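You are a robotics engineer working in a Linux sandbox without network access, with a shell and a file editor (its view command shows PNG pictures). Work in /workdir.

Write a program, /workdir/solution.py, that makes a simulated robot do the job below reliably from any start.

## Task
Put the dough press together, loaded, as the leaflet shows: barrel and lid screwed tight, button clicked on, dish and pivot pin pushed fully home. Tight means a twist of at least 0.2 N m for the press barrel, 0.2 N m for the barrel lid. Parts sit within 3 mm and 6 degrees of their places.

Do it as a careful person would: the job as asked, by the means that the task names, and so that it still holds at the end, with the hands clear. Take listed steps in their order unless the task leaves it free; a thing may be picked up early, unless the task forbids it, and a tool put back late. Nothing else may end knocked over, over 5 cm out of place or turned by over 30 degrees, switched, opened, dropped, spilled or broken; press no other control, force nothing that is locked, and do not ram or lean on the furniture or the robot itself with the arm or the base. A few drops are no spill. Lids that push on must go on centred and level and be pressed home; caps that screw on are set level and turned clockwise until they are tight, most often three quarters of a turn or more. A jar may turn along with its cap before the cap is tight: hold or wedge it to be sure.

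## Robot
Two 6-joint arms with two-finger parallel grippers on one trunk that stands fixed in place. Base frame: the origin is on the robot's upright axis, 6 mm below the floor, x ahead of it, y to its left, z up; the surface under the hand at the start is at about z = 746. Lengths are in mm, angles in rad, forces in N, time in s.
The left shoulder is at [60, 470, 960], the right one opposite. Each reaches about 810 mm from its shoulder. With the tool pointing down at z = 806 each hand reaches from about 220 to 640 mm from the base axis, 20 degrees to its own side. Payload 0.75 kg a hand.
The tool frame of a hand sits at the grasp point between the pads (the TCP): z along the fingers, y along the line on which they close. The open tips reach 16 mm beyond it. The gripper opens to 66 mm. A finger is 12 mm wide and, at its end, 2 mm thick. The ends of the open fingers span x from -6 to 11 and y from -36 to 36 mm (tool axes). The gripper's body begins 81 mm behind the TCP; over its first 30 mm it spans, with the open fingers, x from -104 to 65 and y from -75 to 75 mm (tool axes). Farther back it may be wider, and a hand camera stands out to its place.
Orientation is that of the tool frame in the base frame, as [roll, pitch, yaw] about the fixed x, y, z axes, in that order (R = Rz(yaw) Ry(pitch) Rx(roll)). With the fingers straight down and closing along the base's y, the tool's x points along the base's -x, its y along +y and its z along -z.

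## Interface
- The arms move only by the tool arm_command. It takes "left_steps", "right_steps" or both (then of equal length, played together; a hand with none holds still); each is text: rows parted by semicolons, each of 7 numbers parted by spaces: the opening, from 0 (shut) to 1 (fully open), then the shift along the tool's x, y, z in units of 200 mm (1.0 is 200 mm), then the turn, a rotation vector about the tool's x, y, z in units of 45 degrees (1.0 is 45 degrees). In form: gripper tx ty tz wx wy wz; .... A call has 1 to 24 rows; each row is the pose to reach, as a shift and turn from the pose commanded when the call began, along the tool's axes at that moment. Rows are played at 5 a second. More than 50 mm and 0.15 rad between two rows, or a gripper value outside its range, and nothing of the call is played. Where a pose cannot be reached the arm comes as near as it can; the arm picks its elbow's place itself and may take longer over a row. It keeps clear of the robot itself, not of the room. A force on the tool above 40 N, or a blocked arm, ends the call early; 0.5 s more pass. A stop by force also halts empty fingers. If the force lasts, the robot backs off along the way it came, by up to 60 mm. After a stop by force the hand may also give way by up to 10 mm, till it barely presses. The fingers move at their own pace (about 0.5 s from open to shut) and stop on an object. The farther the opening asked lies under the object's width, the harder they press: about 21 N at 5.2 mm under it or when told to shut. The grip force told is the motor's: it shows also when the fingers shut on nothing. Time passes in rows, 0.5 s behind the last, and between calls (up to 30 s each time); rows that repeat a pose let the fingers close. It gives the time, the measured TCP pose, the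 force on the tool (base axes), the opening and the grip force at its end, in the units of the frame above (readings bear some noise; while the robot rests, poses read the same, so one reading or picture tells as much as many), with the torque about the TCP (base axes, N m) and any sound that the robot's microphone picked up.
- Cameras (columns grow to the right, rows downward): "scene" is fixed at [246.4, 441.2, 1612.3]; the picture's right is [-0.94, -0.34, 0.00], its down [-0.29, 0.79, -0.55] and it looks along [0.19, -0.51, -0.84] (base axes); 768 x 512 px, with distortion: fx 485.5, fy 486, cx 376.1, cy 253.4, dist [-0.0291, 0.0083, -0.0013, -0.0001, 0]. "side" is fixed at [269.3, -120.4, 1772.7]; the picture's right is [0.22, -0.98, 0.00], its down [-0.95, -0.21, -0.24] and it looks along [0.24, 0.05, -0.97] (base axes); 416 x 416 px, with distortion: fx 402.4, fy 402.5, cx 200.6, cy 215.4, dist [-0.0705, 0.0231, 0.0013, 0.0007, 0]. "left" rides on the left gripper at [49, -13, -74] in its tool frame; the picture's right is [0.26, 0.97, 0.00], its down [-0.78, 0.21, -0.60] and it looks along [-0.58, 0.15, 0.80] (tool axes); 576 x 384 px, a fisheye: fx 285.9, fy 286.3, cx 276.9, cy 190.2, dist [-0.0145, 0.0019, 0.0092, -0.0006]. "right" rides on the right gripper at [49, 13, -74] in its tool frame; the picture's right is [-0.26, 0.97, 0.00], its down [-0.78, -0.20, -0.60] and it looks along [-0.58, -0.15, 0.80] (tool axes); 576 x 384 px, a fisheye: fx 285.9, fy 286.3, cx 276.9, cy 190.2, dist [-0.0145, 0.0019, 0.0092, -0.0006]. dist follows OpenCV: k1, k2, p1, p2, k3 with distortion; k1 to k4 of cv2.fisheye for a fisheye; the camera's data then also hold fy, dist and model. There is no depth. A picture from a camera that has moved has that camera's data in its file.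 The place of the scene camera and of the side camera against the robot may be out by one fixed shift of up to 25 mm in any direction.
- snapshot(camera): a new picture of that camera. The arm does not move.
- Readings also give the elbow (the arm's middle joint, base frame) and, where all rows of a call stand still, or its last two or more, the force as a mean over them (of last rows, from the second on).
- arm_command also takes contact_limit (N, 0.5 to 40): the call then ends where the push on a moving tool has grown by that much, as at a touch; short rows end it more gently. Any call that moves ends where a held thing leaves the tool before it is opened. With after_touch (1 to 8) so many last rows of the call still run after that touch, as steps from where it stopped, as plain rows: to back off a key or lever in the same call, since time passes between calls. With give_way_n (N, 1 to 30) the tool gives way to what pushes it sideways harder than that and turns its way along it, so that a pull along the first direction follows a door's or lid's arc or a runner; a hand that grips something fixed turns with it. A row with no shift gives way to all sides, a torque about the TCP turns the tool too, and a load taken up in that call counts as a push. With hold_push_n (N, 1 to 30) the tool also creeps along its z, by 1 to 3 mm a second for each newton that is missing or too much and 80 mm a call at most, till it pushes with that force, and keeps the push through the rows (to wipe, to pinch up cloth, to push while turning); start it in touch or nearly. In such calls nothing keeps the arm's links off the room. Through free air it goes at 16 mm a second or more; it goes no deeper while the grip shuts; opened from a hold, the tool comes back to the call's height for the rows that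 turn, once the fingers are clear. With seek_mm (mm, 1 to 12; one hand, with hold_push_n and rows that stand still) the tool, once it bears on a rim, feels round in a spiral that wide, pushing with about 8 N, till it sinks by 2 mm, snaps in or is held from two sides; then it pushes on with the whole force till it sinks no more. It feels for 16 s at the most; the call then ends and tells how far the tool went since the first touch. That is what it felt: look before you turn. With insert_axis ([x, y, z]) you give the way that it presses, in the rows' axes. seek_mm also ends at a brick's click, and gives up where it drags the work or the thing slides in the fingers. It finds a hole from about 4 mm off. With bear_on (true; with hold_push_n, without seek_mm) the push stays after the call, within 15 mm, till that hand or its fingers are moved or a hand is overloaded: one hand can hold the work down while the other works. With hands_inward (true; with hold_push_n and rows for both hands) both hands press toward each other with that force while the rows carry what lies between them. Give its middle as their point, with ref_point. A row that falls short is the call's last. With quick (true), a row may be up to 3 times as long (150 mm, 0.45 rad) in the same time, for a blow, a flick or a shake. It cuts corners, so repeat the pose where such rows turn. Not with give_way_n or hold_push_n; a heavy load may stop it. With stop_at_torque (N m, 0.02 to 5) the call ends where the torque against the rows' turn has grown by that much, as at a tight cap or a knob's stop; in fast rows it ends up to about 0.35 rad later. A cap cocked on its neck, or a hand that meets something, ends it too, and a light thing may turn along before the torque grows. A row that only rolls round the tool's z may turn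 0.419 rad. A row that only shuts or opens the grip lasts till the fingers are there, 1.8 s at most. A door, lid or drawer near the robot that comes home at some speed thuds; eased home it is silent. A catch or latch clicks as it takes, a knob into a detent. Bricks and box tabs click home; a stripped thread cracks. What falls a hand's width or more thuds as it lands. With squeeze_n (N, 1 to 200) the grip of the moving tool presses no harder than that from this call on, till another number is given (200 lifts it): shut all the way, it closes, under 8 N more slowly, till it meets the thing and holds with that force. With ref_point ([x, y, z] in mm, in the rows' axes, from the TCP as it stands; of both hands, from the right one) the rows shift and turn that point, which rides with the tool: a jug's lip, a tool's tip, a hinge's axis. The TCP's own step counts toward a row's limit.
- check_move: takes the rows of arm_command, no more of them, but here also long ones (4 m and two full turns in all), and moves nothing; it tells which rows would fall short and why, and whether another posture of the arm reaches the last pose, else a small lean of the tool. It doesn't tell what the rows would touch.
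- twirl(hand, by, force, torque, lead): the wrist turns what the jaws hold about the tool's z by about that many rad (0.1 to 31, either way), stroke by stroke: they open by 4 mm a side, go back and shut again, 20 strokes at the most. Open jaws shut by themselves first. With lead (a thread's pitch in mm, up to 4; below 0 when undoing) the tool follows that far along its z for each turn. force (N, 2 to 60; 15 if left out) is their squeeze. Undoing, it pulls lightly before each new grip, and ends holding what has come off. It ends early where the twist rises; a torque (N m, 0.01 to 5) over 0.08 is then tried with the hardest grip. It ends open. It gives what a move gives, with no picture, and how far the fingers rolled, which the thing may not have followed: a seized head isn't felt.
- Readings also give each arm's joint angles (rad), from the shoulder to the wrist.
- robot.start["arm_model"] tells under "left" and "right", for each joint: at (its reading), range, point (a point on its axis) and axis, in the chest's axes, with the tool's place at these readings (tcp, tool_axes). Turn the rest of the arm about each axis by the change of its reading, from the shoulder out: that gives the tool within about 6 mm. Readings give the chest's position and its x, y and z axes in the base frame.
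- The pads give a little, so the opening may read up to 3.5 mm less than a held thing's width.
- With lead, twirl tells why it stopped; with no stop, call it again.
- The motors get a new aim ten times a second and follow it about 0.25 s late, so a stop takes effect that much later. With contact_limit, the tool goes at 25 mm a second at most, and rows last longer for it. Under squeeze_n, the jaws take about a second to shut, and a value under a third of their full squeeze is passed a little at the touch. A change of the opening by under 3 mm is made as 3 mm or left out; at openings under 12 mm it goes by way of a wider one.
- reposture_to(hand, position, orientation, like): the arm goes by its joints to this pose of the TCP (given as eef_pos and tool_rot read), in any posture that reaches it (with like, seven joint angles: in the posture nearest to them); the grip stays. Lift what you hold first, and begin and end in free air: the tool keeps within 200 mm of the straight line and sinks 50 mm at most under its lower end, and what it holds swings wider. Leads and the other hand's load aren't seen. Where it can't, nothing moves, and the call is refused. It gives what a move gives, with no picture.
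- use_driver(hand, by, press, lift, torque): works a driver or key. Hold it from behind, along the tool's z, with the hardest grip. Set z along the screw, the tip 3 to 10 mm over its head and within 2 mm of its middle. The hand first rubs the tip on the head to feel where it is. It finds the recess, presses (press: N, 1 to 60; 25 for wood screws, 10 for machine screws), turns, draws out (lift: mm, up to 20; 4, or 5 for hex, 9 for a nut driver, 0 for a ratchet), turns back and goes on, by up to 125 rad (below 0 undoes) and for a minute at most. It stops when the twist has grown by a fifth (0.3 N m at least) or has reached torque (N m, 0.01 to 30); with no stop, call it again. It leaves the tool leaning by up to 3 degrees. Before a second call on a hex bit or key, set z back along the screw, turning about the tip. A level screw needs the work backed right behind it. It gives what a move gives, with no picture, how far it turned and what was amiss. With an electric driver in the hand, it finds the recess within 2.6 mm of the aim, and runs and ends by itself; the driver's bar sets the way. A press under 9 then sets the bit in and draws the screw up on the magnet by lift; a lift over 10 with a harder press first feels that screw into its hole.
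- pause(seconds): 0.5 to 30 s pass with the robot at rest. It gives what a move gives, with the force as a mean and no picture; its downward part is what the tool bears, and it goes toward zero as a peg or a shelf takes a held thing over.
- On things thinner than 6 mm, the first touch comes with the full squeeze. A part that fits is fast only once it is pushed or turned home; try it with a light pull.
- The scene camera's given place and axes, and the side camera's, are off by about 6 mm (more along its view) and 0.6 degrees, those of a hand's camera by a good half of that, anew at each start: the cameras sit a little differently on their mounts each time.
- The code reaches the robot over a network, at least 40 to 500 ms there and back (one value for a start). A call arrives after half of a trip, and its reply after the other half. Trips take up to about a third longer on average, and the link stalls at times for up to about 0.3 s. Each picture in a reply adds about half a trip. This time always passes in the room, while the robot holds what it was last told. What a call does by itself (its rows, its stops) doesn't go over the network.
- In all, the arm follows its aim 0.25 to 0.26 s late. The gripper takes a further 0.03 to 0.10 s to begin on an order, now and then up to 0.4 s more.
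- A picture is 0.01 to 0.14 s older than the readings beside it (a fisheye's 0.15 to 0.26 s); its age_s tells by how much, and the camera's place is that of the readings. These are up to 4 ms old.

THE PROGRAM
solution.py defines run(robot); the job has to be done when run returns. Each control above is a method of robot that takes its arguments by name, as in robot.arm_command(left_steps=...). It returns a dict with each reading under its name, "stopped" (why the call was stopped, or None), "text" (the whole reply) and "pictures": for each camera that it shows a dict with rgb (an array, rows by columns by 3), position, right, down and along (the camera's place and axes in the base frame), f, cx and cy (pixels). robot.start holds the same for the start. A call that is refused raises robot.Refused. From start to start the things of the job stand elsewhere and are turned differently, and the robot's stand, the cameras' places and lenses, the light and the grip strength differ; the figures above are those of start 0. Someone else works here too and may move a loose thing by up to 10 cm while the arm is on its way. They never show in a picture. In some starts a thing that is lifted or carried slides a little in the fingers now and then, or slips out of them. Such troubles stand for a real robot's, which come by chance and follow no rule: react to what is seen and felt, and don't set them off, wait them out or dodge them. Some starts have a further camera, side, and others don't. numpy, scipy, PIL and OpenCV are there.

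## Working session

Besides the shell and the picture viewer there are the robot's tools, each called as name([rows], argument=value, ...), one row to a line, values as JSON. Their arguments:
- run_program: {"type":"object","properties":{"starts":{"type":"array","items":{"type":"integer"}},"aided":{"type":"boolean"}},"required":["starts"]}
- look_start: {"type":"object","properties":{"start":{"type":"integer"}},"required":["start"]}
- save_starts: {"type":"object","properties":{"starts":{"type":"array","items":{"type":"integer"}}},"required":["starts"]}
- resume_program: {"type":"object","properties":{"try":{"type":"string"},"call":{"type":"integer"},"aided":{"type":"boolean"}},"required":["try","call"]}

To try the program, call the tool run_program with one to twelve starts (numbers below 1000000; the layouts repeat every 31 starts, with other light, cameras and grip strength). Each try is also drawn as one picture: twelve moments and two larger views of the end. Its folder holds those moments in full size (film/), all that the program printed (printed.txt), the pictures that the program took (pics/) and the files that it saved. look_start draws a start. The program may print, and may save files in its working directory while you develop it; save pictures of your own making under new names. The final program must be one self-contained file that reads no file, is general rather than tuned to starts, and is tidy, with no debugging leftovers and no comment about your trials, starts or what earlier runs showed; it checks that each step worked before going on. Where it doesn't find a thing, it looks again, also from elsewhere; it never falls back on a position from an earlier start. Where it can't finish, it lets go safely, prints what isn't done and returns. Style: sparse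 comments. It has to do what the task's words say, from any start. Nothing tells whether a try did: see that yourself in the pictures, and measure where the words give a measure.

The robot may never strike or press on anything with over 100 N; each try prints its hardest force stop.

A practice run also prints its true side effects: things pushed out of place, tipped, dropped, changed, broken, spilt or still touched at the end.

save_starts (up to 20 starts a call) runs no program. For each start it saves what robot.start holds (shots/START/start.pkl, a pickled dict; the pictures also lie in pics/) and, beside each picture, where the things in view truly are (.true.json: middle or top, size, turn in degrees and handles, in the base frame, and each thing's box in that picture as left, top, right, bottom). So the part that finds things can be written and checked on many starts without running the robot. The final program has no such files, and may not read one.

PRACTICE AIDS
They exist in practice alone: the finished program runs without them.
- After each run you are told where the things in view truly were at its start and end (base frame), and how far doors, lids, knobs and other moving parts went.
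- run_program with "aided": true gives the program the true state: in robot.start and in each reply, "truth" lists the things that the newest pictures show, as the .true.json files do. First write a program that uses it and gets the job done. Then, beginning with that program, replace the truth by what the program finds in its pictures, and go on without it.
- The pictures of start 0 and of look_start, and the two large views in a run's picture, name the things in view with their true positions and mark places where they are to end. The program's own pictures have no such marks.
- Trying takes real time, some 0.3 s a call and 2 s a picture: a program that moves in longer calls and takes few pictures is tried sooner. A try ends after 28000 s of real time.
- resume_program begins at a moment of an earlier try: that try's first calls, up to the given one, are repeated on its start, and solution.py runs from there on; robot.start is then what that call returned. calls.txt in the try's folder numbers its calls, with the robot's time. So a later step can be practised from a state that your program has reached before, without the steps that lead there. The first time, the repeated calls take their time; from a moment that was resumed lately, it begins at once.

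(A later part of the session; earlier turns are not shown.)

```bash
cd /workdir && cat src/k_steps.py
```

```text
# ---------------------------------------------------------------- fitting a part to the press

SEATS = {DISH: shift(0, -23.6, 16.1), DIE: shift(z=65.3), BARREL: shift(z=100), DOUGH: shift(z=80), PLUNGER: shift(z=120.5),
         LID: shift(z=131.7), BUTTON: shift(z=169.3), LEVER: PIVOT @ inv(LEVER_HOLE), PIN: PIVOT @ rz(np.pi / 2) @ shift(-5)}
# Offsets from the seat, in the stand's frame: where the part is brought to, where it meets the press, where it is let go.
WAYS = {thing: np.outer(heights, UP) for thing, heights in (
    (DIE, (34, 4, 0)), (BARREL, (48, 18, 4)), (DOUGH, (88, 58, 30)), (PLUNGER, (48, 18, 0)), (LID, (76, 46, 5)),
    (BUTTON, (39, 9, 0)))}
WAYS[DISH] = np.array([(0, -78, 38), (0, -66, 3), (0, -18, -2)])
WAYS[LEVER] = np.array([(-36, 0, 30), (-22, 0, 6), (0, 0, 6)])
WAYS[PIN] = np.array([(0, -55, 20), (0, -34, 0), (0, 0, 0)])
POKES = {DISH: pinches((0, -62, 11), (90, 270), TILTS[:3]), BUTTON: pinches((0, 0, 21), range(0, 360, 15), TILTS[:2]),
         PIN: pinches((-32, 0, 0), [0], TILTS[1:6])}
INWARD = np.array([0., 1., 0.])
MIDWAY = np.array([320, 0])


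def seating(bench, thing):
    """Gives a function of arm and grasp that tells the cost and the tool pose of seating the part; and the least cost."""
    ends = [end for end in (np.eye(4), FLIP) if end[2, 2] not in bench.wrong_ends[-1:]] if thing is BARREL else [np.eye(4)]
    seats, way = np.concatenate([bench.stand @ SEATS[thing] @ end @ thing.twins for end in ends]), WAYS[thing] @ bench.stand[:3, :3].T
    known = {(arm, id(grasp)): best_tool(bench, arm, thing, grasp, seats, way) for arm, grasp in itertools.product(bench.arms, thing.grasps)}
    return lambda arm, grasp: known[arm, id(grasp)], min(map(first, known.values()))


def handy(bench, thing):
    """What a spot on the table should be like to bring the part from there to its seat."""
    seated, least = seating(bench, thing)
    onward = (lambda *grip: 2 * (seated(*grip)[0] - least)) if least < np.inf else None
    return [(LANE, bench.stand)] * (DISH not in bench.fitted), MIDWAY + bench.whim, onward


def put_by(bench, arm):
    set_down(bench, arm, find_spot(bench, arm.held, [(0, arm, arm.grasp)], *handy(bench, arm.held))[1])


def fetch(bench, thing):
    """Picks the part up with a grasp that suits its seat, if need be by way of a better place on the table.

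    Gives the arm, and the seat turned as suits that arm.
    """
    seated, least = seating(bench, thing)
    for patience in (4, 8, 16, 99, 99):
        takes = grips(bench, thing, bench.loose[thing])
        cost, *take = min(((cost + 2 * seated(*take[:2])[0], *take) for cost, *take in takes), key=first, default=[np.inf])
        if cost < 2 * least + patience:
            arm, grasp, _ = take
            note('FETCH', thing.name, arm.side, 'tilt', deg(np.arctan2(grasp[2, 0], -grasp[2, 2])), 'cost', cost, 'seat', seated(arm, grasp)[0], least)  #D
            pick(bench, thing, *take)
            return arm, inv(bench.stand) @ seated(arm, grasp)[1] @ inv(grasp)
        try:
            if takes:
                set_aside(bench, thing, *handy(bench, thing))
            else:
                draw_nearer(bench, thing)
        except Blocked:
            if cost == np.inf or thing not in bench.loose:
                raise
    raise Blocked(f'no way to bring the {thing.name} to its place')


def sight(bench, arm):
    """Measures the held part and the press in one picture; gives the stand's pose as this arm must take it here."""
    view = View(bench, arm)
    if arm.held:
        view.find_held()
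    for spread in ((1.5, 1.5, 1.5, .35, .35, .35), (6, 6, 2, .4, .4, 4)):
        fit = view.find_press(spread)
        if fit.score > .5:
            return fit.world
    raise Trouble('the stand is not where it was')


def line_up(bench, arm, seat):
    """Brings the held part to rest just short of where it meets the press; gives the tool pose that would seat it."""
    start, entry, end = WAYS[arm.held]
    back = unit(entry - end)
    bench.travel(arm, carrying(arm, bench.stand @ moved(seat, start)))
    arm.haven = carrying(arm, bench.stand @ moved(seat, entry + 14 * back))
    arm.glide(arm.haven, 6, .6)
    for gap in (9, 4):
        stand = sight(bench, arm)
        arm.glide(carrying(arm, stand @ moved(seat, entry + gap * back)), 2, .6)
    arm.glide(carrying(arm, stand @ moved(seat, entry + 2 * back)), 2, .6)
    tell(arm.held)  #D
    return carrying(arm, stand @ seat)


def press_home(arm, way, firmness, most):
    """Pushes on till the tool stays firmness mm behind its aim."""
    start = arm.tool(arm.aim)
    for depth in np.arange(2.5, most, 2.5):
        behind = -arm.glide(moved(start, way * depth), 2) @ way
        tell(*[arm.held] * bool(arm.held))  #D
        if behind > firmness:
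            break


@contextlib.contextmanager
def poking(bench, thing, way, short):
    """Sets an arm's fingertips before a part that is up to short mm from its seat, and takes them away afterwards."""
    offsets = np.array([30 * UP, 0 * UP, 8 * way]) - (short + 8) * way
    cost, arm, touch = min(((best_tool(bench, arm, thing, touch, [bench.stand @ SEATS[thing]], offsets @ bench.stand[:3, :3].T)[0], arm, touch)
                            for arm, touch in itertools.product(bench.arms, POKES[thing])), key=first)
    if cost == np.inf:
        raise Blocked(f'the {thing.name} is out of reach')
    arm.opening, touch = OPEN / 2, SEATS[thing] @ touch
    bench.travel(arm, bench.stand @ moved(touch, offsets[0]))
    stand, arm.opening = sight(bench, arm), thing.width / 3
    for offset in (offsets[1] + 12 * UP, offsets[1], -3 * way):
        arm.glide(stand @ moved(touch, offset), 4, .3)
    yield arm
    arm.glide(stand @ moved(touch, -8 * way), 4)
    arm.glide(arm.haven, 10, .3)


def inspect(bench, thing, spread, tilts=(50, 40, 30)):
    """Looks at a fitted part from beside the column; gives its pose in the stand's frame."""
    def askew(arm, azimuth):
        return abs(np.cos(arm.bearing(bench.stand[:, 3]) + rad(azimuth) - heading(bench.stand))) + abs(azimuth) / 100

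    seat, sides = bench.fitted[thing], sorted(itertools.product(bench.arms, (0, -20, 20, -40, 40)), key=lambda side: askew(*side))
    views = (view for tilt in tilts for arm, azimuth in sides
             for view in views_of(bench, place(bench.stand @ seat, thing.middle), [(azimuth, tilt, 200)], [arm]))
    finds = []
    for view in itertools.islice(views, 3):
        stand = view.find(STAND.shape, bench.stand, (4, 4, 2, .4, .4, 4), shift(20, 0, 60), [STAND])
        if stand.score > .55:
            bench.calibration.disturb(2, .03)
            bench.calibration.update(view.arm, stand)
            fit = view.find(thing.shape, stand.world @ seat, spread, frame(seat.T, thing.middle), [thing])
            finds.append((fit.score, inv(stand.world) @ fit.world))
            if fit.score > .65:
                break
    if not finds:
        raise Trouble('the stand is not where it was')
    score, pose = max(finds, key=first)
    note('SEEN', thing.name, place(pose - seat, thing.middle), deg(untwist(pose @ inv(seat))[3:]), score); tell(thing, STAND)  #D
    if score < .45:
        unfit(bench, thing, seat)
    return pose


def offset_seen(bench, thing, *looks):
    return place(inspect(bench, thing, *looks) - bench.fitted[thing], thing.middle)


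def unfit(bench, thing, pose):
    bench.loose[thing] = bench.stand @ pose
    del bench.fitted[thing]
    raise Trouble(f'the {thing.name} is not in its place')


def let_go(bench, arm, seat, way=None):
    thing = arm.held
    bench.fitted[thing] = seat @ rz(heading(arm.grasp @ arm.hold) if thing is DIE else 0)
    release(arm, thing.opening, way)
    tell(thing)  #D


def lower(bench, thing, *depths):
    """Sets a round part down along the press's axis, unless it is there already."""
    if thing not in bench.fitted:
        arm, seat = fetch(bench, thing)
        if not feed(arm, line_up(bench, arm, seat), -UP, 0 * UP, *depths) and thing is not DIE:
            raise Trouble(f'the {thing.name} does not go in')
        let_go(bench, arm, seat)


def screwing(bench, height):
    """The cost, the arm and the tool's pose in the stand's frame halfway through a stroke."""
    options = [(arm, aimed(UP * height, rad(azimuth), 0)) for arm in bench.arms for azimuth in (0, 180)]
    return min(((strain(arm, bench.stand @ moved(rz(rad([40, -40, 0])) @ tool, np.outer([0, 0, 30], UP))).max(), arm, tool)
                for arm, tool in options), key=first)


def tighten(arm):
    """Raises the twist little by little; tells whether it became high or stayed so."""
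    twists = []
    for least in (-1, 0, .1, .15, .2, .2, .2):
        arm.send([arm.order + np.eye(6)[5] * .03] * 2)
        twists.append(arm.torque)
        if not least < arm.torque < .45:
            break
    note('TIGHTEN', np.array(twists), arm.width)  #D
    return arm.torque >= .45 or min(twists[-3:]) > .32


def rise_of(bench, thing):
    return offset_seen(bench, thing, (1, 1, 5, 1, 1, .1))[2]


def screw(bench, thing):
    """Turns a part clockwise, in strokes that keep the fingers off the column; tells whether it came tight."""
    seat, rise = bench.fitted[thing], np.clip(rise_of(bench, thing), 0, 9)
    _, arm, middle = screwing(bench, place(seat, thing.points)[:, 2].max() + 7)
    arm.opening = OPEN
    bench.travel(arm, bench.stand @ shift(z=rise + 30) @ middle)
    arm.glide(bench.stand @ shift(z=rise + 22) @ middle, 5, .4)
    try:
        bench.fitted[thing] = moved(seat, rise * UP)
        start, tight = sight(bench, arm) @ rz(rad(40)) @ middle, False
    finally:
        bench.fitted[thing] = seat
    arm.glide(shift(z=rise + 10) @ start, 12, .4)
    for stroke in range(15):
        arm.settle(shift(z=max(rise - stroke / 2, 0)) @ start, 14)
        arm.grip(0)
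        if not thing.fills(arm.width):
            raise Trouble(f'the grip missed the {thing.name}')
        try:
            arm.follow([arm.aim + np.eye(6)[5] * rad(angle) for angle in range(4, 73, 4)], stop_at_torque=.24)
            note('stroke', arm.torque, arm.width)  #D
            tight = arm.torque > .2 and tighten(arm)
        except Stopped:
            tight = tighten(arm)
        tell(thing, STAND)  #D
        if tight:
            break
        arm.relax()
        arm.grip(OPEN)
    release(arm, OPEN)
    if tight and rise_of(bench, thing) > 1.5:
        raise Trouble(f'the {thing.name} is not screwed home')
    return tight


# ---------------------------------------------------------------- the steps of the leaflet

def slide_dish_in(bench):
    if DISH not in bench.fitted:
        arm, seat = fetch(bench, DISH)
        tool = line_up(bench, arm, seat)
        for offset in ((0, -54, -2), WAYS[DISH][2]):
            arm.glide(moved(tool, bench.stand[:3, :3] @ offset), 4)
        let_go(bench, arm, seat)
    for firmness in (4, 7, 10):
        with poking(bench, DISH, INWARD, 22) as arm:
            press_home(arm, bench.stand[:3, 1], firmness, 2 * firmness + 8)
        if abs(offset_seen(bench, DISH, (2, 6, 1, .5, .5, 2), (15, 28, 5))[1:]).max() < 1.3:
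            return
    raise Trouble('the dish does not go home')


def seat_die(bench):
    lower(bench, DIE, 1.5, 2)
    offset = offset_seen(bench, DIE, (1.5, 1.5, 2, 1.5, 1.5, 20), (12, 22, 2))
    if norm(offset) > 2.5:
        unfit(bench, DIE, moved(bench.fitted[DIE], offset))


def screw_barrel_on(bench):
    """Only one end takes the thread; where the barrel slides right down or turns freely, it is turned over."""
    for _ in range(3):
        if BARREL not in bench.fitted:
            arm, seat = fetch(bench, BARREL)
            tool, foot = line_up(bench, arm, seat), -38 * seat[2, 2] * UP
            if not feed(arm, tool, -UP, foot, 2.5, 12):
                raise Trouble('the barrel does not go on')
            if (arm.tool() - tool)[2, 3] < 3 and len(bench.wrong_ends) != 1 and feed(arm, arm.haven, UP, foot, 6):
                bench.wrong_ends.append(np.sign(seat[2, 2]))
                put_by(bench, arm)
                continue
            let_go(bench, arm, seat)
        if screw(bench, BARREL):
            return
        seat = bench.fitted.pop(BARREL)
        bench.loose[BARREL] = bench.stand @ seat
        bench.wrong_ends.append(np.sign(seat[2, 2]))
    raise Trouble('the barrel does not come tight')


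def load_dough(bench):
    lower(bench, DOUGH, 34, 45)


def insert_plunger(bench):
    lower(bench, PLUNGER, 4, 7)
    offset = offset_seen(bench, PLUNGER, (1, 1, 8, 2, 2, .1))
    if offset[2] > 6:
        unfit(bench, PLUNGER, moved(bench.fitted[PLUNGER], offset))


def screw_lid_on(bench):
    lower(bench, LID, 7.5, 9)
    if not screw(bench, LID):
        raise Trouble('the lid does not come tight')


def click_button_on(bench):
    """The push goes through the dough, which bears a brief one without a dent."""
    def clicked():
        return any('snap' in arm.heard for arm in bench.arms)

    lower(bench, BUTTON, 4, 5.5)
    inspect(bench, BUTTON, (1.5, 1.5, 3, 2, 2, .1))
    with poking(bench, BUTTON, -UP, 5) as arm:
        for depth in (22, 28, 35, 42):
            if not clicked():
                arm.jab(-depth * UP)
                note('JAB', depth, arm.heard); tell(PLUNGER)  #D
    if not clicked():
        raise Trouble('the button does not click')


def roll_lever_over(bench):
    """Stands the lever on a narrow face by twisting its round rod."""
    pose, rods = bench.loose[LEVER], pinches((-46, 0, 0), (0, 180), TILTS[:4], -2)
    cost, roll, arm, grasp, tool = min(
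        ((cost + best_tool(bench, arm, LEVER, grasp, [pose @ roll @ roll])[0], roll, arm, grasp, tool) for roll in rx(rad([-34, 34]))
         for cost, arm, grasp, tool in grips(bench, LEVER, pose, [roll.T @ rod for rod in rods])), key=first, default=[np.inf] * 5)
    if cost == np.inf:
        raise Blocked('the lever cannot be rolled over')
    take_hold(bench, LEVER, arm, grasp, tool)
    for turn in (roll, roll @ roll):
        arm.glide(shift(z=3) @ bench.loose[LEVER] @ turn @ grasp)
    release(arm, 24)


def fetch_lever(bench):
    for _ in range(3):
        arm, seat = fetch(bench, LEVER)
        if arm.width < LEVER.width + 1.3:
            return arm, seat
        put_by(bench, arm)
        roll_lever_over(bench)
    raise Trouble('the lever lies on its side')


def lay_lever_in(bench):
    if LEVER not in bench.fitted:
        arm, seat = fetch_lever(bench)
        tool, way = line_up(bench, arm, seat), bench.stand[:3, 0]
        if not feed(arm, moved(tool, 6 * UP), way, (96, 0, 0), 4, 8, 4.5):
            raise Trouble('the lever does not go in')
        for along, height in ((3, 4), (4, 2), (4, 0), (3, -3)):
            arm.glide(moved(tool, along * way + height * UP), 2)
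            tell(LEVER)  #D
        let_go(bench, arm, seat)
    pose = inspect(bench, LEVER, (3, .7, 2, .3, 2, 1))
    if norm((pose @ LEVER_HOLE - PIVOT)[::2, 3]) > 2.5:
        unfit(bench, LEVER, pose)


def push_pin_home(bench):
    way = bench.stand[:3, 1]
    if PIN not in bench.fitted:
        arm, seat = fetch(bench, PIN)
        if not feed(arm, line_up(bench, arm, seat), way, (25, 0, 0), 2, 3, 7):
            raise Trouble('the pin does not go in')
        press_home(arm, way, 7, 9)
        let_go(bench, arm, seat, 20 * UP - 20 * way)
    for firmness in (8, 11, 14):
        short = -offset_seen(bench, PIN, (.7, 4, .7, 1, .1, 1), (5, 18, 30))[1]
        if short < 1.2:
            return
        with poking(bench, PIN, INWARD, short) as arm:
            press_home(arm, way, firmness, 2 * firmness)
    raise Trouble('the pin does not go home')
```

```bash
cd /workdir && cat src/e_arm.py src/h_bench.py
```

```text
# ---------------------------------------------------------------- one arm

LOWEST = np.array([-3, -1.75, .36, -3, -1.78, -3])
HIGHEST = np.array([3, 1.218, 3, 3, 2.14, 3])
FLANGE = shift(199.7) @ ry(np.pi / 2)
# Rough masses along the arm: the link that carries each, its place there, its weight in N.
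WEIGHTS = ((1, (30, 0, 150), 8), (2, (150, 0, 0), 9), (3, (0, 0, 0), 3), (5, (75, 0, 8), 8))
AT_PADS = [(5, (211, 0, 0), 1)]
DEAD_BAND = np.array([2.1, 6.8, 5.8, 2.7, 2.9, 2.7])
SAG, SLACK = np.array([0, -2.53, 0, -13, -7, 0]), np.array([0, -1.8, -5.9, 0, 0, 0])
GIVE = np.array([0, 3.7, 3, 12, 12, 0])


def aimed(point, azimuth, tilt, roll=0.):
    """A tool pose that points down, then leans by tilt to point along the azimuth."""
    return frame(rz(azimuth) @ ry(np.pi - tilt) @ rz(roll), point)


class Arm:
    """Joint vectors are in the motors' terms; poses are true ones, as far as calibrated."""

    def __init__(self, robot, side):
        self.robot, self.side, self.sign = robot, side, 1 if side == 'right' else -1
        self.shoulder = np.array([60, -470. * self.sign, 960])
        self.errors = np.zeros(16)
        self.opening, self.held, self.hold, self.grasp, self.haven = OPEN, None, None, None, None
        self.burden, self.heard, self.stops = 0, '', []
        self.take(robot.start)
        self.order = self.aim = self.q
        self.sense, self.bias, self.free, self.adrift = np.zeros(6), np.zeros((2, 6)), True, True
        self.picture = Picture(robot.start['pictures'][side])
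        self.mount = inv(self.links(self.q)[-1]) @ self.picture.pose

    def links(self, q):
        chain = [frame(rz(q[0]), self.shoulder)]
        for step in (ry(q[1]), frame(ry(q[2] - np.pi / 2), (59.55, 0, 300)), frame(rx(q[3]), (300, 0, 0)),
                     ry(q[4]), rx(q[5]), FLANGE):
            chain.append(chain[-1] @ step)
        return chain

    def loads(self, q, weights=WEIGHTS):
        """Gravity's torque on each joint in N m."""
        chain = np.array(self.links(q))
        axes = chain[range(6), :3, (2, 1, 1, 0, 1, 0)]
        torque = np.zeros(6)
        for link, spot, weight in weights:
            arm = place(chain[link], spot) - chain[:link + 1, :3, 3]
            torque[:link + 1] += weight / 1000 * (arm[:, 0] * axes[:link + 1, 1] - arm[:, 1] * axes[:link + 1, 0])
        return torque

    def bend(self, q, errors):
        return .01 * (errors[:6] + np.r_[0, errors[6:10], 0] * self.loads(q))

    def tool(self, q=None, errors=None):
        q, errors = self.q if q is None else q, self.errors if errors is None else errors
        return self.links(q + self.bend(q, errors))[-1] @ twist(errors[10:] * TWIST_UNITS)

    def camera(self, q=None):
        return self.tool(q) @ self.mount

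    def inverse(self, poses, flip=1):
        """Joint angles for poses of the ideal arm, elbow up; not numbers beyond its reach."""
        wrist = poses[..., :3, 3] - 199.7 * poses[..., :3, 2] - self.shoulder
        x, y, z = wrist[..., 0], wrist[..., 1], wrist[..., 2]
        upper, offset = np.hypot(59.55, 300), np.arctan2(59.55, 300)
        cosine = (x * x + y * y + z * z - upper ** 2 - 300 ** 2) / (600 * upper)
        elbow, waist = np.arccos(np.where(abs(cosine) < 1, cosine, np.nan)), np.arctan2(y, x)
        pitch = np.arctan2(np.hypot(x, y), z) - np.arctan2(300 * np.sin(elbow), upper + 300 * cosine) - offset
        M = flip * ry(np.pi / 2 - pitch - elbow - offset) @ rz(-waist) @ poses @ ry(-np.pi / 2)
        return np.stack([waist, pitch, elbow + offset, np.arctan2(M[..., 1, 0], -M[..., 2, 0]),
                         flip * np.arccos(np.clip(flip * M[..., 0, 0], -1, 1)), np.arctan2(M[..., 0, 1], M[..., 0, 2])], -1)

    def solve(self, pose):
        """Joint angles that bring the true tool to the pose; None where that cannot be."""
        q = self.inverse(pose @ inv(twist(self.errors[10:] * TWIST_UNITS)))
        q = q - self.bend(q - .01 * self.errors[:6], self.errors)
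        return q if ((q > LOWEST) & (q < HIGHEST)).all() and q[4] > .2 else None

    def reach(self, pose):
        q = self.solve(pose)
        if q is None:
            raise Trouble(f'a pose is beyond the {self.side} arm')
        return q

    def bearing(self, point):
        return np.arctan2(point[1] - self.shoulder[1], point[0] - self.shoulder[0])

    def take(self, reply):
        def reading(name):
            return np.array(reply[f'{self.side}_{name}'], float)

        q = np.delete(reading('joint angles'), 2) * [self.sign, 1, 1, self.sign, 1, self.sign]
        finer = self.inverse(frame(Rotation.from_euler('xyz', reading('tool_rot')).as_matrix(), reading('eef_pos')), np.sign(q[4]))
        self.q = finer if abs(finer - q).max() < .003 else q
        self.width, self.torque = float(reading('gripper_width')), -reading('moment') @ self.links(q)[-1][:3, 2]
        self.heard += reply.get('heard') or ''
        self.force, self.moment = reading('contact_force'), reading('moment')  #D
        self.reply = reply  #D

    def restart(self, q):
        """Goes to the joint angles by an absolute order, on which the relative rows then build."""
        pose = self.links(q)[-1]
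        like = np.insert(q * [self.sign, 1, 1, self.sign, 1, self.sign], 2, 0)
        self.take(self.robot.reposture_to(hand=self.side, position=pose[:3, 3].tolist(), like=like.tolist(),
                                          orientation=Rotation.from_matrix(pose[:3, :3]).as_euler('xyz').tolist()))
        self.order, self.aim, self.sense, self.free, self.adrift = q, self.q, np.zeros(6), True, False

    def send(self, orders, **options):
        """Plays joint orders as rows, adding rows in between where they lie too far apart."""
        rows, last = [], self.order
        for order in orders:
            for count in itertools.count(1):
                poses = [self.links(q)[-1] for q in np.linspace(last, order, count + 1)]
                steps = np.array([untwist(inv(a) @ b) for a, b in zip(poses, poses[1:])])
                if norm(steps[:, :3], axis=1).max() < 47 and norm(steps[:, 3:], axis=1).max() < .145:
                    break
            rows += zip(np.linspace(last, order, count + 1)[1:], poses[1:])
            last = order
        for start in range(0, len(rows), 24):
            part, origin = rows[start:start + 24], inv(self.links(self.order)[-1])
            table = [np.r_[self.opening / OPEN, untwist(origin @ pose) / np.repeat([200, np.pi / 4], 3)] for _, pose in part]
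            text = ';'.join(' '.join(f'{value:.6f}' for value in row) for row in table)
            before = self.q  #D
            reply = self.robot.arm_command(**{self.side + '_steps': text}, **options)
            self.take(reply)
            self.order = part[-1][0]
            LOG.append(('move', self.side, before, np.array([o for o, _ in part]), self.q, {k: v for k, v in reply.items() if k != 'pictures'}))  #D
            if reply['stopped'] or 'out of reach' in reply['text']:
                note('STOP', sound(reply))  #D
                for arm in (self, self.partner):
                    arm.take(reply)
                    arm.order, arm.aim, arm.free, arm.adrift = arm.q, arm.q, True, True
                if not reply['stopped'] or 'force' in reply['stopped']:
                    self.stops.append(self.tool())
                raise Stopped(f'the {self.side} arm stopped: {reply["stopped"] or "out of reach"}')

    def lag(self, q, sense):
        """How far each joint stays behind its order, for the sense in which it last moved."""
        loads, extra = self.loads(q), self.burden * self.loads(q, AT_PADS)
        band = DEAD_BAND + [0, 1.41 * abs(loads[1] + extra[1]), 0, 0, 0, 0]
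        learnt = (self.bias[0] * (1 - sense) + self.bias[1] * (1 + sense)) / 2
        return (band * sense + SAG * loads - GIVE * extra + SLACK) / 1000 + learnt

    def follow(self, path, learn=0., **options):
        """Runs through joint vectors, leading each joint by its lag; in free air it learns from what is left."""
        orders, last = [], self.q if self.free else self.aim
        for q in path:
            moves = abs(q - last) > np.array([.6, 2, 1.5, 1.5, 1.5, 2]) / 1000
            self.sense = np.where(moves, np.sign(q - last), self.sense)
            last = np.where(moves, q, last)
            orders.append(np.minimum(q + self.lag(q, self.sense), HIGHEST))
        self.aim, self.free = path[-1], learn > 0
        self.send(orders + orders[-1:], **options)
        share = np.array([self.sense <= 0, self.sense >= 0]) * .7 + .3
        self.bias = np.clip(self.bias + learn * share * np.clip(self.aim - self.q, -.01, .01), -.02, .02)

    def line(self, start, end, pace):
        """Joint vectors along a straight line, pace mm apart; None where it leaves the reach."""
        length = max(norm(end[:3, 3] - start[:3, 3]), 100 * norm(untwist(inv(start) @ end)[3:]))
        path = [self.solve(between(start, end, t)) for t in np.linspace(0, 1, 2 + int(length / pace))[1:]]
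        return None if any(q is None for q in path) or abs(np.diff([self.aim] + path, axis=0)).max() > 1 else path

    def glide(self, pose, pace=8, learn=0.):
        """Goes straight to the pose, and tells by how much the tool misses it."""
        path = self.line(self.tool(self.q if self.free else self.aim), pose, pace)
        if path is None:
            raise Trouble(f'a pose is beyond the {self.side} arm')
        self.follow(path, learn)
        miss = self.tool()[:3, 3] - pose[:3, 3]
        note('glide', self.side, pose[:3, 3], 'miss', miss, deg(untwist(self.tool() @ inv(pose))[3:]), 'F', self.force, self.moment, 'w', self.width, sound(self.reply))  #D
        return miss

    def jab(self, by):
        """Darts by the shift and back."""
        self.follow([self.reach(moved(self.tool(self.aim), by))] * 3 + [self.aim])

    def settle(self, pose, pace=4):
        """Glides to a pose in free air, and corrects what is left."""
        for _ in range(3):
            if norm(self.glide(pose, pace, .6)) < 1.8:
                break

    def grip(self, opening, squeeze=200):
        self.opening = opening
        self.send([self.order] * (3 if opening else 5 if squeeze > 30 else 12), squeeze_n=squeeze)
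        note('grip', self.side, opening, self.width, self.reply[self.side + '_finger_force'], sound(self.reply))  #D

    def relax(self):
        """Takes back whatever the arm pushes or pulls with."""
        self.aim, self.free, self.burden = self.q, True, 0
        self.send([self.q + self.lag(self.q, self.sense * .6)])
# ---------------------------------------------------------------- the workplace and moving about in it

TABLE = 746.
PLATFORM = Box('none', (-300, 179), (-700, 700), (0, 838))


class Bench:
    """Where things are: loose ones in the base frame, fitted ones in the stand's.

    The whim shifts viewpoints and parking spots, so that a new attempt differs from the last.
    """

    def __init__(self, robot):
        self.robot, self.loose, self.fitted, self.ground, self.wrong_ends = robot, {}, {}, None, []
        self.arms = self.left, self.right = [Arm(robot, side) for side in ('left', 'right')]
        self.left.partner, self.right.partner = self.right, self.left
        self.calibration = Calibration(self.arms, shift(2000, 0, TABLE))
        self.whims, self.whim = itertools.cycle([(0, 0), (-30, -30), (20, 50), (-50, 70), (40, -60)]), (0, 0)

    @property
    def stand(self):
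        return self.calibration.stand()

    @property
    def table(self):
        return self.calibration.state[34]

    @property
    def press(self):
        """The stand's shape with the large parts that are fitted to it."""
        return STAND.shape + [solid for thing in (BARREL, LID) if thing in self.fitted for solid in placed(thing.shape, self.fitted[thing])]

    def poses(self, without=()):
        stand = self.stand
        poses = {STAND: stand, **self.loose, **{thing: stand @ pose for thing, pose in self.fitted.items()}}
        return {thing: pose for thing, pose in poses.items() if thing not in without}

    def supposing(self, stand, without=()):
        """A copy for planning, with the stand elsewhere."""
        other = copy.copy(self)
        other.calibration, other.loose = Calibration(self.arms, stand), self.poses([STAND, *self.fitted, *without])
        return other

    def clearance(self, arm, q, opening, poses, touched=(), floor=None, tips=True):
        """The least gap between the arm and the things; the fingers may come close to the touched ones."""
        if q is None:
            return -np.inf
        tool, chain = arm.tool(q), arm.links(q)
        fingers, palm = place(tool, finger_points(opening, tips)), place(tool, PALM_POINTS)
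        as_read = place(chain[-1], np.r_[finger_points(opening), PALM_POINTS])
        forearm = np.linspace(chain[2][:3, 3], chain[3][:3, 3], 10)
        gaps = [palm[:, 2].min() - self.table - 12, PLATFORM.gap(as_read).min() - 1]
        if floor is not None:
            if arm.held:
                fingers = np.r_[fingers, place(tool @ arm.hold, arm.held.points)]
            gaps.append(fingers[:, 2].min() - self.table - floor)
        for thing, pose in poses.items():
            gaps.append(thing.gap(pose, palm if thing in touched else np.r_[palm, fingers], 30))
            if thing.radius > 90:
                gaps.append(thing.gap(pose, forearm, 70) - 35)
        return min(gaps)

    def route(self, arm, goal):
        """Joint vectors to pass on the way to the goal, as low as keeps clear of everything."""
        poses = {**self.poses(), HAND: arm.partner.tool()}

        def room(q):
            return self.clearance(arm, q, max(arm.width, arm.opening), poses, floor=15)

        def raised(q, up, back, side):
            return np.clip(q + [side, -up - back, 1.7 * back, 0, up - .7 * back, 0], np.r_[LOWEST[:4], .25, -3], HIGHEST)

        need = min(14, room(arm.q) - 1.5, room(goal) - 1.5)
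        lifts = [(0, 0, 0), (.1, 0, 0), (.2, 0, 0), (.35, 0, 0), (.1, .3, 0), (.3, .3, 0), (.5, .2, 0)]
        lifts += [(up, back, side) for up, back in ((.03, 0), (.12, .1), (.25, .2), (.45, .05)) for side in (-.15, .15)]
        starts, ends = ([raised(q, *lift) for lift in lifts] for q in (arm.q, goal))

        def free(a, b):
            samples = np.linspace(a, b, 2 + int(abs(b - a) @ [40, 40, 25, 14, 14, 8]))
            return all(room(q) > need for start in range(4) for q in samples[start::4])

        leave, arrive = functools.cache(lambda i: free(arm.q, starts[i])), functools.cache(lambda i: free(ends[i], goal))
        for i, j in sorted(itertools.product(range(len(lifts)), repeat=2), key=lambda pair: np.abs([lifts[k] for k in pair]).sum()):
            if leave(i) and arrive(j) and free(starts[i], ends[j]):
                return [starts[i]] * (i > 0) + [ends[j]] * (j > 0) + [goal]
        raise Blocked(f'no free way for the {arm.side} arm')

    def travel(self, arm, pose, alone=True):
        goal = arm.reach(pose)
        if alone:
            self.park(arm.partner)
        if arm.adrift:
            arm.restart(arm.q + arm.lag(arm.q, np.zeros(6)))
        *corners, goal = self.route(arm, goal)
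        before = ([arm.q] + corners)[-1]
        ease = (before - goal) * min(.5, .1 / (abs(before - goal) * [2, 2, 2, 1, 1, .5] + 1e-6).max())
        arm.free, arm.haven = True, None
        arm.follow([q for q in corners for _ in range(2)] + [goal + ease, goal + ease / 3, goal], learn=.2)
        arm.haven = pose
        note('travel', arm.side, pose[:3, 3], 'q', goal, 'vias', len(corners), 'miss', arm.tool()[:3, 3] - pose[:3, 3], 'w', arm.width, sound(arm.reply))  #D

    def park(self, arm):
        """Swings the arm out to its own side."""
        if arm.q[0] * arm.sign > .25:
            self.travel(arm, aimed((380, -440 * arm.sign, self.table + 230), 0, rad(10)), alone=False)
```

```bash
cd /workdir && cat src/i_sight.py src/l_stand.py src/m_run.py
```

```text
# ---------------------------------------------------------------- measuring with the hand cameras

class View:
    """A new picture from an arm's camera."""

    def __init__(self, bench, arm):
        self.bench, self.arm, self.q = bench, arm, arm.q
        self.picture = Picture(bench.robot.snapshot(camera=arm.side)['pictures'][arm.side])
        self.hand = [(finger_solids(arm.width), inv(arm.mount))]
        self.fits = []  #D
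        LOG.append(('snap', arm.side, CALLS[0], dict(self.picture.data), arm.q, arm.width, arm.mount, self.camera, self.fits, dict(TRUTH)))  #D

    @property
    def camera(self):
        return self.arm.camera(self.q)

    def blockers(self, without):
        arm, back = self.arm, inv(self.camera)
        held = [(arm.held.shape, inv(arm.mount) @ arm.hold)] if arm.held else []
        return self.hand + held + [(thing.shape, back @ pose) for thing, pose in self.bench.poses(without).items()]

    def find(self, shape, pose, spread, basis=np.eye(4), without=(), wide=True):
        """Fits the shape near a pose; the fit's world is where it was found."""
        guess = Guess(shape, inv(self.camera) @ pose, spread, basis, self.blockers(without))
        fit = search(self.picture, guess) if wide else Fit(self.picture, guess)
        fit.world = self.camera @ fit.pose
        self.fits.append(record(fit))  #D
        note('  fit', [t.name for t in without][:1], 'score', fit.score, 'n', fit.count, 'moved', fit.world[:3, 3] - pose[:3, 3], deg(untwist(fit.world @ inv(pose))[3:]))  #D
        return fit

    def find_press(self, spread, wide=True):
        """Fits the stand together with what is fitted to it."""
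        return self.find(self.bench.press, self.bench.stand, spread, shift(20, 0, 60), [STAND, *{BARREL, LID} & set(self.bench.fitted)], wide)

    def find_held(self):
        """Measures how the held thing sits in the fingers; it is taken to have slid only where that fits clearly better."""
        arm, fit = self.arm, None
        shape = placed(DOUGH.shape, np.diag([1, arm.width / DOUGH.width, 1, 1])) if arm.held is DOUGH else arm.held.shape
        tries = [(0, (2.5, .7, 2.5, 1, 1, 1))] + [(sunk, (6, .7, 6, 3, 12, 3)) for sunk in ((0, 14, 28) if arm.held is BARREL else [0])]
        for sunk, spread in tries:
            hold = moved(arm.hold, -sunk * arm.tool()[2, :3])
            other = search(self.picture, Guess(shape, inv(arm.mount) @ hold, spread, inv(hold) @ PAD, self.hand))
            if fit is None or other.merit > fit.merit + .04:
                fit = other
        change = untwist(inv(PAD) @ arm.mount @ fit.pose @ inv(arm.hold) @ PAD)  #D
        note('  held', arm.held.name, 'score', fit.score, fit.merit, 'n', fit.count, 'moved', change[:3], deg(change[3:]))  #D
        self.fits.append(record(fit))  #D
        if fit.score > .45:
            arm.hold = arm.mount @ fit.pose


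def gazing(arm, point, azimuth, tilt, distance, roll=0.):
    """A tool pose from which the camera sees the point beyond the fingertips."""
    tool = aimed((0, 0, 0), arm.bearing(point) + rad(azimuth), rad(tilt), rad(roll))
    return frame(tool, point - place(tool @ arm.mount @ rx(rad(15)), UP * distance))


def view_from(bench, arm, pose, room=20):
    """Takes a picture from the tool pose, if the arm can get there."""
    if bench.clearance(arm, arm.solve(pose), OPEN, bench.poses(), floor=30) < room:
        return None
    arm.opening = OPEN
    try:
        bench.travel(arm, pose)
    except Blocked:
        return None
    return View(bench, arm)


def views_of(bench, point, gazes, arms):
    for arm, gaze in itertools.product(arms, gazes):
        view = view_from(bench, arm, gazing(arm, point, *gaze))
        if view:
            yield view


STAND_GAZES = ((0, 45, 300, 0), (35, 40, 280, 0), (-35, 40, 280, 0), (0, 15, 330, 60), (0, 20, 330, -60),
               (20, 55, 280, -40), (-20, 55, 280, 40), (0, 30, 380, 30), (0, 40, 380, -30))


def measure_stand(bench, arms, count, spread=20):
    """Looks at the stand from several sides; this also calibrates the arm. Gives up after three misses."""
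    taken = []
    for view in views_of(bench, place(bench.stand, (25, 0, 70)), STAND_GAZES, arms):
        fit = view.find_press(np.array([1, 1, 1, .25, .25, .4]) * (spread if sum(taken) < 2 else 6))
        taken.append(fit.score > .55 and bench.calibration.update(view.arm, fit))
        note('  calibration', getattr(bench.calibration, 'surprise', 0.), view.arm.errors, bench.calibration.state[32:])  #D
        if sum(taken) == count or len(taken) - sum(taken) == 3:
            break
    return sum(taken) >= min(count, 3) and taken[-1]


def find_near(view, thing, pose, spread, wide=True):
    """Fits a thing that lies within some spreads of the pose."""
    shapes = {CRADLE: [CRADLE.shape + placed(PIN.shape, IN_CRADLE)], LEVER: [LEVER.shape, placed(LEVER.shape, rx(np.pi / 2))]}
    turning = 25 if thing is DIE else .1 if thing.spins_at(pose) else spread * min(2, 100 / thing.radius)
    fit = max((view.find(shape, pose, (spread, spread, 2, .4, .4, turning), frame(pose.T, 0), [thing] + [PIN] * (thing is CRADLE), wide)
               for shape in shapes.get(thing, [thing.shape])), key=lambda fit: fit.merit)
    fit.world = frame(rz(heading(fit.world @ inv(pose))) @ pose, fit.world[:3, 3])
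    return fit
# ---------------------------------------------------------------- bringing the stand within reach of both hands
# It is too heavy to lift: shut fingers tow it by its ring, or turn it by a push near a corner.

WORK_PLACE, LEEWAY = np.array([390., 35., -78.]), np.array([35., 70., 38.])
BALANCE, FOOT_SPREAD = np.array([33., -3, 0]), 80.
FOOTPRINT = Box('none', (-60, 105), (-75, 65), (-999, 999))
CORNERS = np.array(list(itertools.product((-60, 105), (-75, 65), [0], [1])))
# Points on the base's sides, and the inward direction there.
PUSH_POINTS = [((x, y, 8), (0, -np.sign(y), 0)) for x in (-44, 89) for y in (-75, 65)]
PUSH_POINTS += [((x, y, 8), (-np.sign(x), 0, 0)) for x in (-60, 105) for y in (-59, 49)]


class Stroke:
    """The stand's poses during one push, with the fingertips' place at each."""

    def __init__(self, poses, tips):
        self.poses, self.tips = np.concatenate([poses[:1], poses]), tips
        self.checks, self.arm, self.attitude = np.linspace(0, len(poses), 5).astype(int), None, None

    def zones(self):
        return [(STAND, pose) for pose in self.poses[::-2]] + [(FINGERS, tool) for tool in moved(self.attitude, self.tips[::3])]

    def gaps(self, points):
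        """How far each point lies from the stand before the stroke, and at the least from stand and fingers during it."""
        gaps = FOOTPRINT.gap((points - self.poses[self.checks, None, :3, 3]) @ self.poses[self.checks, :3, :3])
        return gaps[0], np.minimum(gaps, norm(points[:, :2] - self.tips[self.checks, None, :2], axis=-1) - 16).min(0)

    def choose_hand(self, bench):
        """Chooses the arm and the tool's attitude that suit the stroke best, and gives their cost."""
        options, ends, ways = [], self.tips[[0, -1]], unit(self.tips[[1, -1]] - self.tips[[0, -2]])
        for arm in bench.arms:
            attitudes = rz(arm.bearing(ends[0])) @ PUSHING
            costs = strain(arm, moved(attitudes, np.r_[self.tips[::-4], ends[:1], ends + UP * HOVER][:, None])).max(0)
            costs += 12 * np.maximum(.2 - attitudes[:, :3, 2] @ ways.T, 0).max(1) ** 2 + 20 * np.maximum(.9 + attitudes[:, 2, 2], 0)
            options += [(cost, arm, attitude) for cost, attitude in zip(costs, attitudes) if cost < 9]
        for cost, self.arm, self.attitude in sorted(options, key=first):
            if self.misses(bench, bench.loose):
                return cost
        return np.inf

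    def misses(self, bench, obstacles):
        return all(bench.clearance(self.arm, self.arm.solve(moved(self.attitude, self.tips[i])), 0,
                                   {**obstacles, STAND: self.poses[i], COLUMN: self.poses[i]}, [STAND]) > 11 for i in self.checks)


PUSHING = np.array([aimed((0, 0, 0), *rad(angles)) @ shift(-3.6, 0, -16)
                    for angles in itertools.product(range(-88, 89, 22), (2, 14, 24, 34, 45), (0, -45, 45))])


def tow(stand, goal):
    step, lever = np.r_[goal - stand[:2, 3], 0], -stand[:3, :3] @ BALANCE
    shares, askew = np.linspace(0, 1, 2 + int(norm(step) / 8)), np.angle(complex(*step[:2]) / complex(*lever[:2]))
    fading = np.exp(-shares * norm(step) * norm(lever) / (FOOT_SPREAD ** 2 + lever @ lever))
    poses = moved(stand @ rz(askew - 2 * np.arctan(np.tan(askew / 2) * fading)), np.outer(shares, step))
    return Stroke(poses, np.r_[poses[:, :3, 3], poses[-1:, :3, 3] + 9 * unit(step)] + 49 * UP)


def shove(stand, point, inward, angle):
    leverage = np.cross(point - BALANCE, inward)[2]
    centre = shift(*BALANCE + np.cross(UP, inward) * FOOT_SPREAD ** 2 / leverage)
    poses = stand @ centre @ rz(np.sign(leverage) * np.linspace(0, angle, 2 + int(angle / .05))) @ inv(centre)
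    return Stroke(poses, np.r_[[place(stand, point - 18 * inward)], poses[:, :3] @ np.r_[point - 4 * inward, 1]])


def strokes_from(stand):
    goals = [WORK_PLACE[:2] + offset for offset in itertools.product((-20, 0, 20, 50), (-50, -20, 10, 40, 70))]
    goals += list(stand[:2, 3] + circle(8, 45)[:, :2])
    return ([tow(stand, goal) for goal in goals if norm(goal - stand[:2, 3]) > 15]
            + [shove(stand, *np.array(push, float), rad(angle)) for push in PUSH_POINTS for angle in (18, 35, 55)])


def misplacement(stand):
    x, y, yaw = np.r_[stand[:2, 3], deg(heading(stand))] - WORK_PLACE
    return abs(np.array([x, y, wrap(yaw, 360)])) / LEEWAY


def can_pass_on(bench, thing):
    """Whether there is a spot on the table where both arms can take the thing."""
    return any(len({grip[1] for grip in grips(bench, thing, spot)}) == 2 for spot in free_spots(bench, thing, [], MIDWAY)[:40])


def work_cost(bench, poses):
    """How awkward the assembly would be with the stand as it is supposed to be."""
    bench.fitted, cost = {}, screwing(bench, 165)[0]
    for thing, seat in SEATS.items():
        if thing in (DISH, DOUGH, LEVER, PIN) and cost < np.inf:
            seated, least = seating(bench, thing)
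            nearer = min(bench.arms, key=lambda arm: norm(arm.shoulder - poses[thing][:3, 3]))
            workable = any(seated(nearer, grasp)[0] < 3 for grasp in thing.grasps) or can_pass_on(bench, thing)
            detour = least + (2.5 if workable else 20)
            cost += min((price / 4 + min(seated(arm, grasp)[0], detour) for price, arm, grasp, _ in grips(bench, thing, poses[thing])),
                        default=np.inf if thing in HOLDERS else detour)
        bench.fitted[thing] = seat
    return cost


def plan_strokes(bench, fixed):
    """A best-first search for strokes that end with the stand well placed; each comes with the things in its way."""
    points = [place(pose, thing.points) for thing, pose in bench.loose.items()]
    things, firsts, points = list(bench.loose), np.cumsum([0] + [len(each) for each in points[:-1]]), np.concatenate(points)
    movable, queue, order, visited = [thing for thing in things if thing not in fixed], [], itertools.count(), set()

    def add(cost, plan, stage):
        off = misplacement(plan[-1][0].poses[-1] if plan else bench.stand)
        guess = min(off[:2] @ off[:2], 2.5 + .2 * norm(off[:2])) + min(off[2] ** 2, 2.6 * off[2])
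        if cost < np.inf:
            heapq.heappush(queue, (cost + guess, next(order), cost, plan, stage))

    add(0, [], 'reached')
    while queue and len(visited) < 250:
        _, _, cost, plan, stage = heapq.heappop(queue)
        stand = plan[-1][0].poses[-1] if plan else bench.stand
        supposed, cell = bench.supposing(stand, movable), tuple(np.r_[stand[:2, 3] / 18, heading(stand) / .2].round())
        if stage == 'done':
            note('PLAN', cost, len(visited), *[('tow' if s.tips[0][2] > bench.table + 30 else 'shove', *np.r_[s.poses[-1][:2, 3], deg(heading(s.poses[-1]))].round().astype(int).tolist(), *[t.name for t in near]) for s, near in plan])  #D
            return plan
        if stage == 'final':
            lane = min(footprint_gap(LANE, stand, place(bench.loose[thing], thing.points)).min() for thing in fixed)
            add(cost + (max(work_cost(supposed, bench.loose) - 3.5, 0) / 2 if lane > 8 else np.inf), plan, 'done')
        elif stage == 'proposed' and cell not in visited:
            add(cost + plan[-1][0].choose_hand(supposed) / 2, plan, 'reached')
        elif cell not in visited:
            visited.add(cell)
            if misplacement(stand).max() < 1.4:
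                add(cost, plan, 'final')
            cleared = [thing for _, near in plan for thing in near]
            for stroke in strokes_from(stand):
                before, during = (np.minimum.reduceat(gaps, firsts) for gaps in stroke.gaps(points))
                near = {thing: gap for thing, was, gap in zip(things, before, during) if gap < min(20, was - 2)}
                price = sum(.4 * (thing not in cleared) if thing in movable else (20 - gap) / 4 + 20 * (gap < 5) for thing, gap in near.items())
                overhang = bench.ground.gap(CORNERS @ stroke.poses[:, :3].transpose(0, 2, 1)).max(1)
                price += max(overhang.max() - max(overhang[0], 8), 0) / 4
                add(cost + 1.8 + price, plan + [(stroke, [thing for thing in near if thing in movable])], 'proposed')
    raise Blocked('no way to move the stand')


def make_stroke(bench, stroke):
    arm, attitude = stroke.arm, stroke.attitude
    note('hand', arm.side, attitude[:3, 2])  #D
    arm.opening = OPEN / 2
    bench.travel(arm, moved(attitude, stroke.tips[0] + UP * HOVER))
    tools, lead = moved(attitude, place(sight(bench, arm) @ inv(stroke.poses[0]), stroke.tips)), np.zeros(3)
    arm.opening = 0
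    arm.glide(shift(z=25) @ tools[0], 5, .6)
    arm.glide(tools[0], 6)
    tell(STAND)  #D
    try:
        for part in np.array_split(tools[1:], 1 + len(tools) // 4):
            miss = arm.glide(moved(part[-1], lead), 6) + lead
            lead = np.clip(lead - .6 * miss, [-15, -15, -14], 15)
            note('pushed', miss, lead); tell(STAND)  #D
            if norm(miss) > 28:
                break
    finally:
        done = norm(tools[:, :3, 3] - arm.tool()[:3, 3], axis=1).argmin()
        bench.calibration.disturb(15, .3, stroke.poses[done] @ inv(stroke.poses[0]))
        arm.relax()
        back = moved(arm.tool(), 4 * unit(stroke.tips[-2] - stroke.tips[-1]))
        arm.haven = shift(z=HOVER) @ back
        arm.glide(back)
        arm.glide(arm.haven, 12, .3)
    note('EXPECTED', stroke.poses[-1][:2, 3], deg(heading(stroke.poses[-1]))); tell(STAND)  #D
    if not measure_stand(bench, [arm, arm.partner], 1):
        raise Trouble('the stand is not where it was put')


def place_stand(bench):
    stuck, cramped = [], False
    for _ in range(20):
        fixed = [thing for thing in bench.loose if thing not in MOVABLE] + stuck
        plan = plan_strokes(bench, fixed)
        goal = plan[-1][0].poses[-1] if plan else bench.stand
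        zones = [zone for stroke, _ in plan for zone in stroke.zones()] + [(LANE, goal)]
        if not plan:
            break
        stroke, near = plan[0]
        try:
            for thing, pose in bench.poses([STAND, *fixed]).items():
                if thing in near or not stroke.misses(bench, {thing: pose}):
                    set_aside(bench, thing, stroke.zones() if cramped else zones, pose[:2, 3])
        except Blocked:
            if thing not in bench.loose:
                raise
            stuck, cramped = stuck + [thing] * cramped, True
            continue
        make_stroke(bench, stroke)
        stuck, cramped = [], False
    else:
        raise Trouble('the stand does not come to its place')
    for thing, pose in bench.poses([STAND, DISH, *fixed]).items():
        if footprint_gap(LANE, goal, place(pose, thing.points)).min() < 12:
            set_aside(bench, thing, zones, pose[:2, 3])
    for arm in bench.arms:
        measure_stand(bench, [arm], 3, 6)
# ---------------------------------------------------------------- the whole job

STEPS = {'placing the stand': place_stand, 'the dish': slide_dish_in, 'the die': seat_die, 'the barrel': screw_barrel_on,
         'the dough': load_dough, 'the plunger': insert_plunger, 'the lid': screw_lid_on, 'the button': click_button_on,
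         'the lever': lay_lever_in, 'the pin': push_pin_home}


def wake(bench):
    for arm in bench.arms[::-1]:
        mounted = find_mount(arm, arm.picture)
        arm.restart(arm.solve(aimed((340, -440 * arm.sign, bench.table + 315), 0, 0)))
        note('mount', mounted)  #D
        if not mounted:
            find_mount(arm, View(bench, arm).picture)


def take_stock(bench):
    """Measures the stand with both arms, seeking it anew where it has gone, and then finds the loose things."""
    for _ in range(4):
        if all(measure_stand(bench, [arm], 2 if bench.ground else 5) for arm in bench.arms):
            return look_around(bench)
        bench.calibration.disturb(25, .2, find_stand(bench) @ inv(bench.stand))
    raise Trouble('the stand cannot be measured')


def fallen(bench, thing, pose):
    return moved(pose, UP * (bench.table - place(pose, thing.points)[:, 2].min()))


def back_off(bench):
    """Brings the hands into free air, and puts down what they carry."""
    for arm in bench.arms:
        if arm.held and not arm.held.fills(arm.width):
            bench.loose[arm.held] = fallen(bench, arm.held, arm.tool() @ arm.hold)
            arm.held, arm.burden = None, 0
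        if not arm.held and arm.opening == 0 and arm.width > 4:
            arm.relax()
            arm.grip(min(OPEN, arm.width + 18))
        if arm.haven is not None:
            arm.glide(arm.haven, 6)
    for arm in bench.arms:
        if arm.held:
            put_by(bench, arm)


def lay_down(bench, arm):
    """Lowers what the hand still holds straight down till it rests, and lets go."""
    tool = arm.tool()
    with contextlib.suppress(Trouble):
        for depth in np.arange(5, tool[2, 3] - bench.table, 5):
            if arm.glide(shift(z=-depth) @ tool)[2] > 5:
                break
    release(arm, arm.held.opening)


def attempt(bench, step, fresh):
    for left in range(6)[::-1]:
        try:
            if fresh:
                back_off(bench)
                take_stock(bench)
            return step(bench)
        except (Trouble, bench.robot.Refused) as trouble:
            note('TROUBLE', repr(trouble), where(trouble))  #D
            fresh = True
            if not left:
                raise


def run(robot):
    bench, left = Bench(robot), list(STEPS)
    try:
        wake(bench)
        while left:
            note('=====', left[0])  #D
            attempt(bench, STEPS[left[0]], bench.ground is None)
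            left.pop(0)
    except (Trouble, robot.Refused) as trouble:
        print(f'Gave up because {trouble}. Not done: {", ".join(left)}.')
        with contextlib.suppress(Trouble, robot.Refused):
            back_off(bench)
    for arm in bench.arms:
        with contextlib.suppress(Trouble, robot.Refused):
            if arm.held:
                lay_down(bench, arm)
            bench.park(arm)
```

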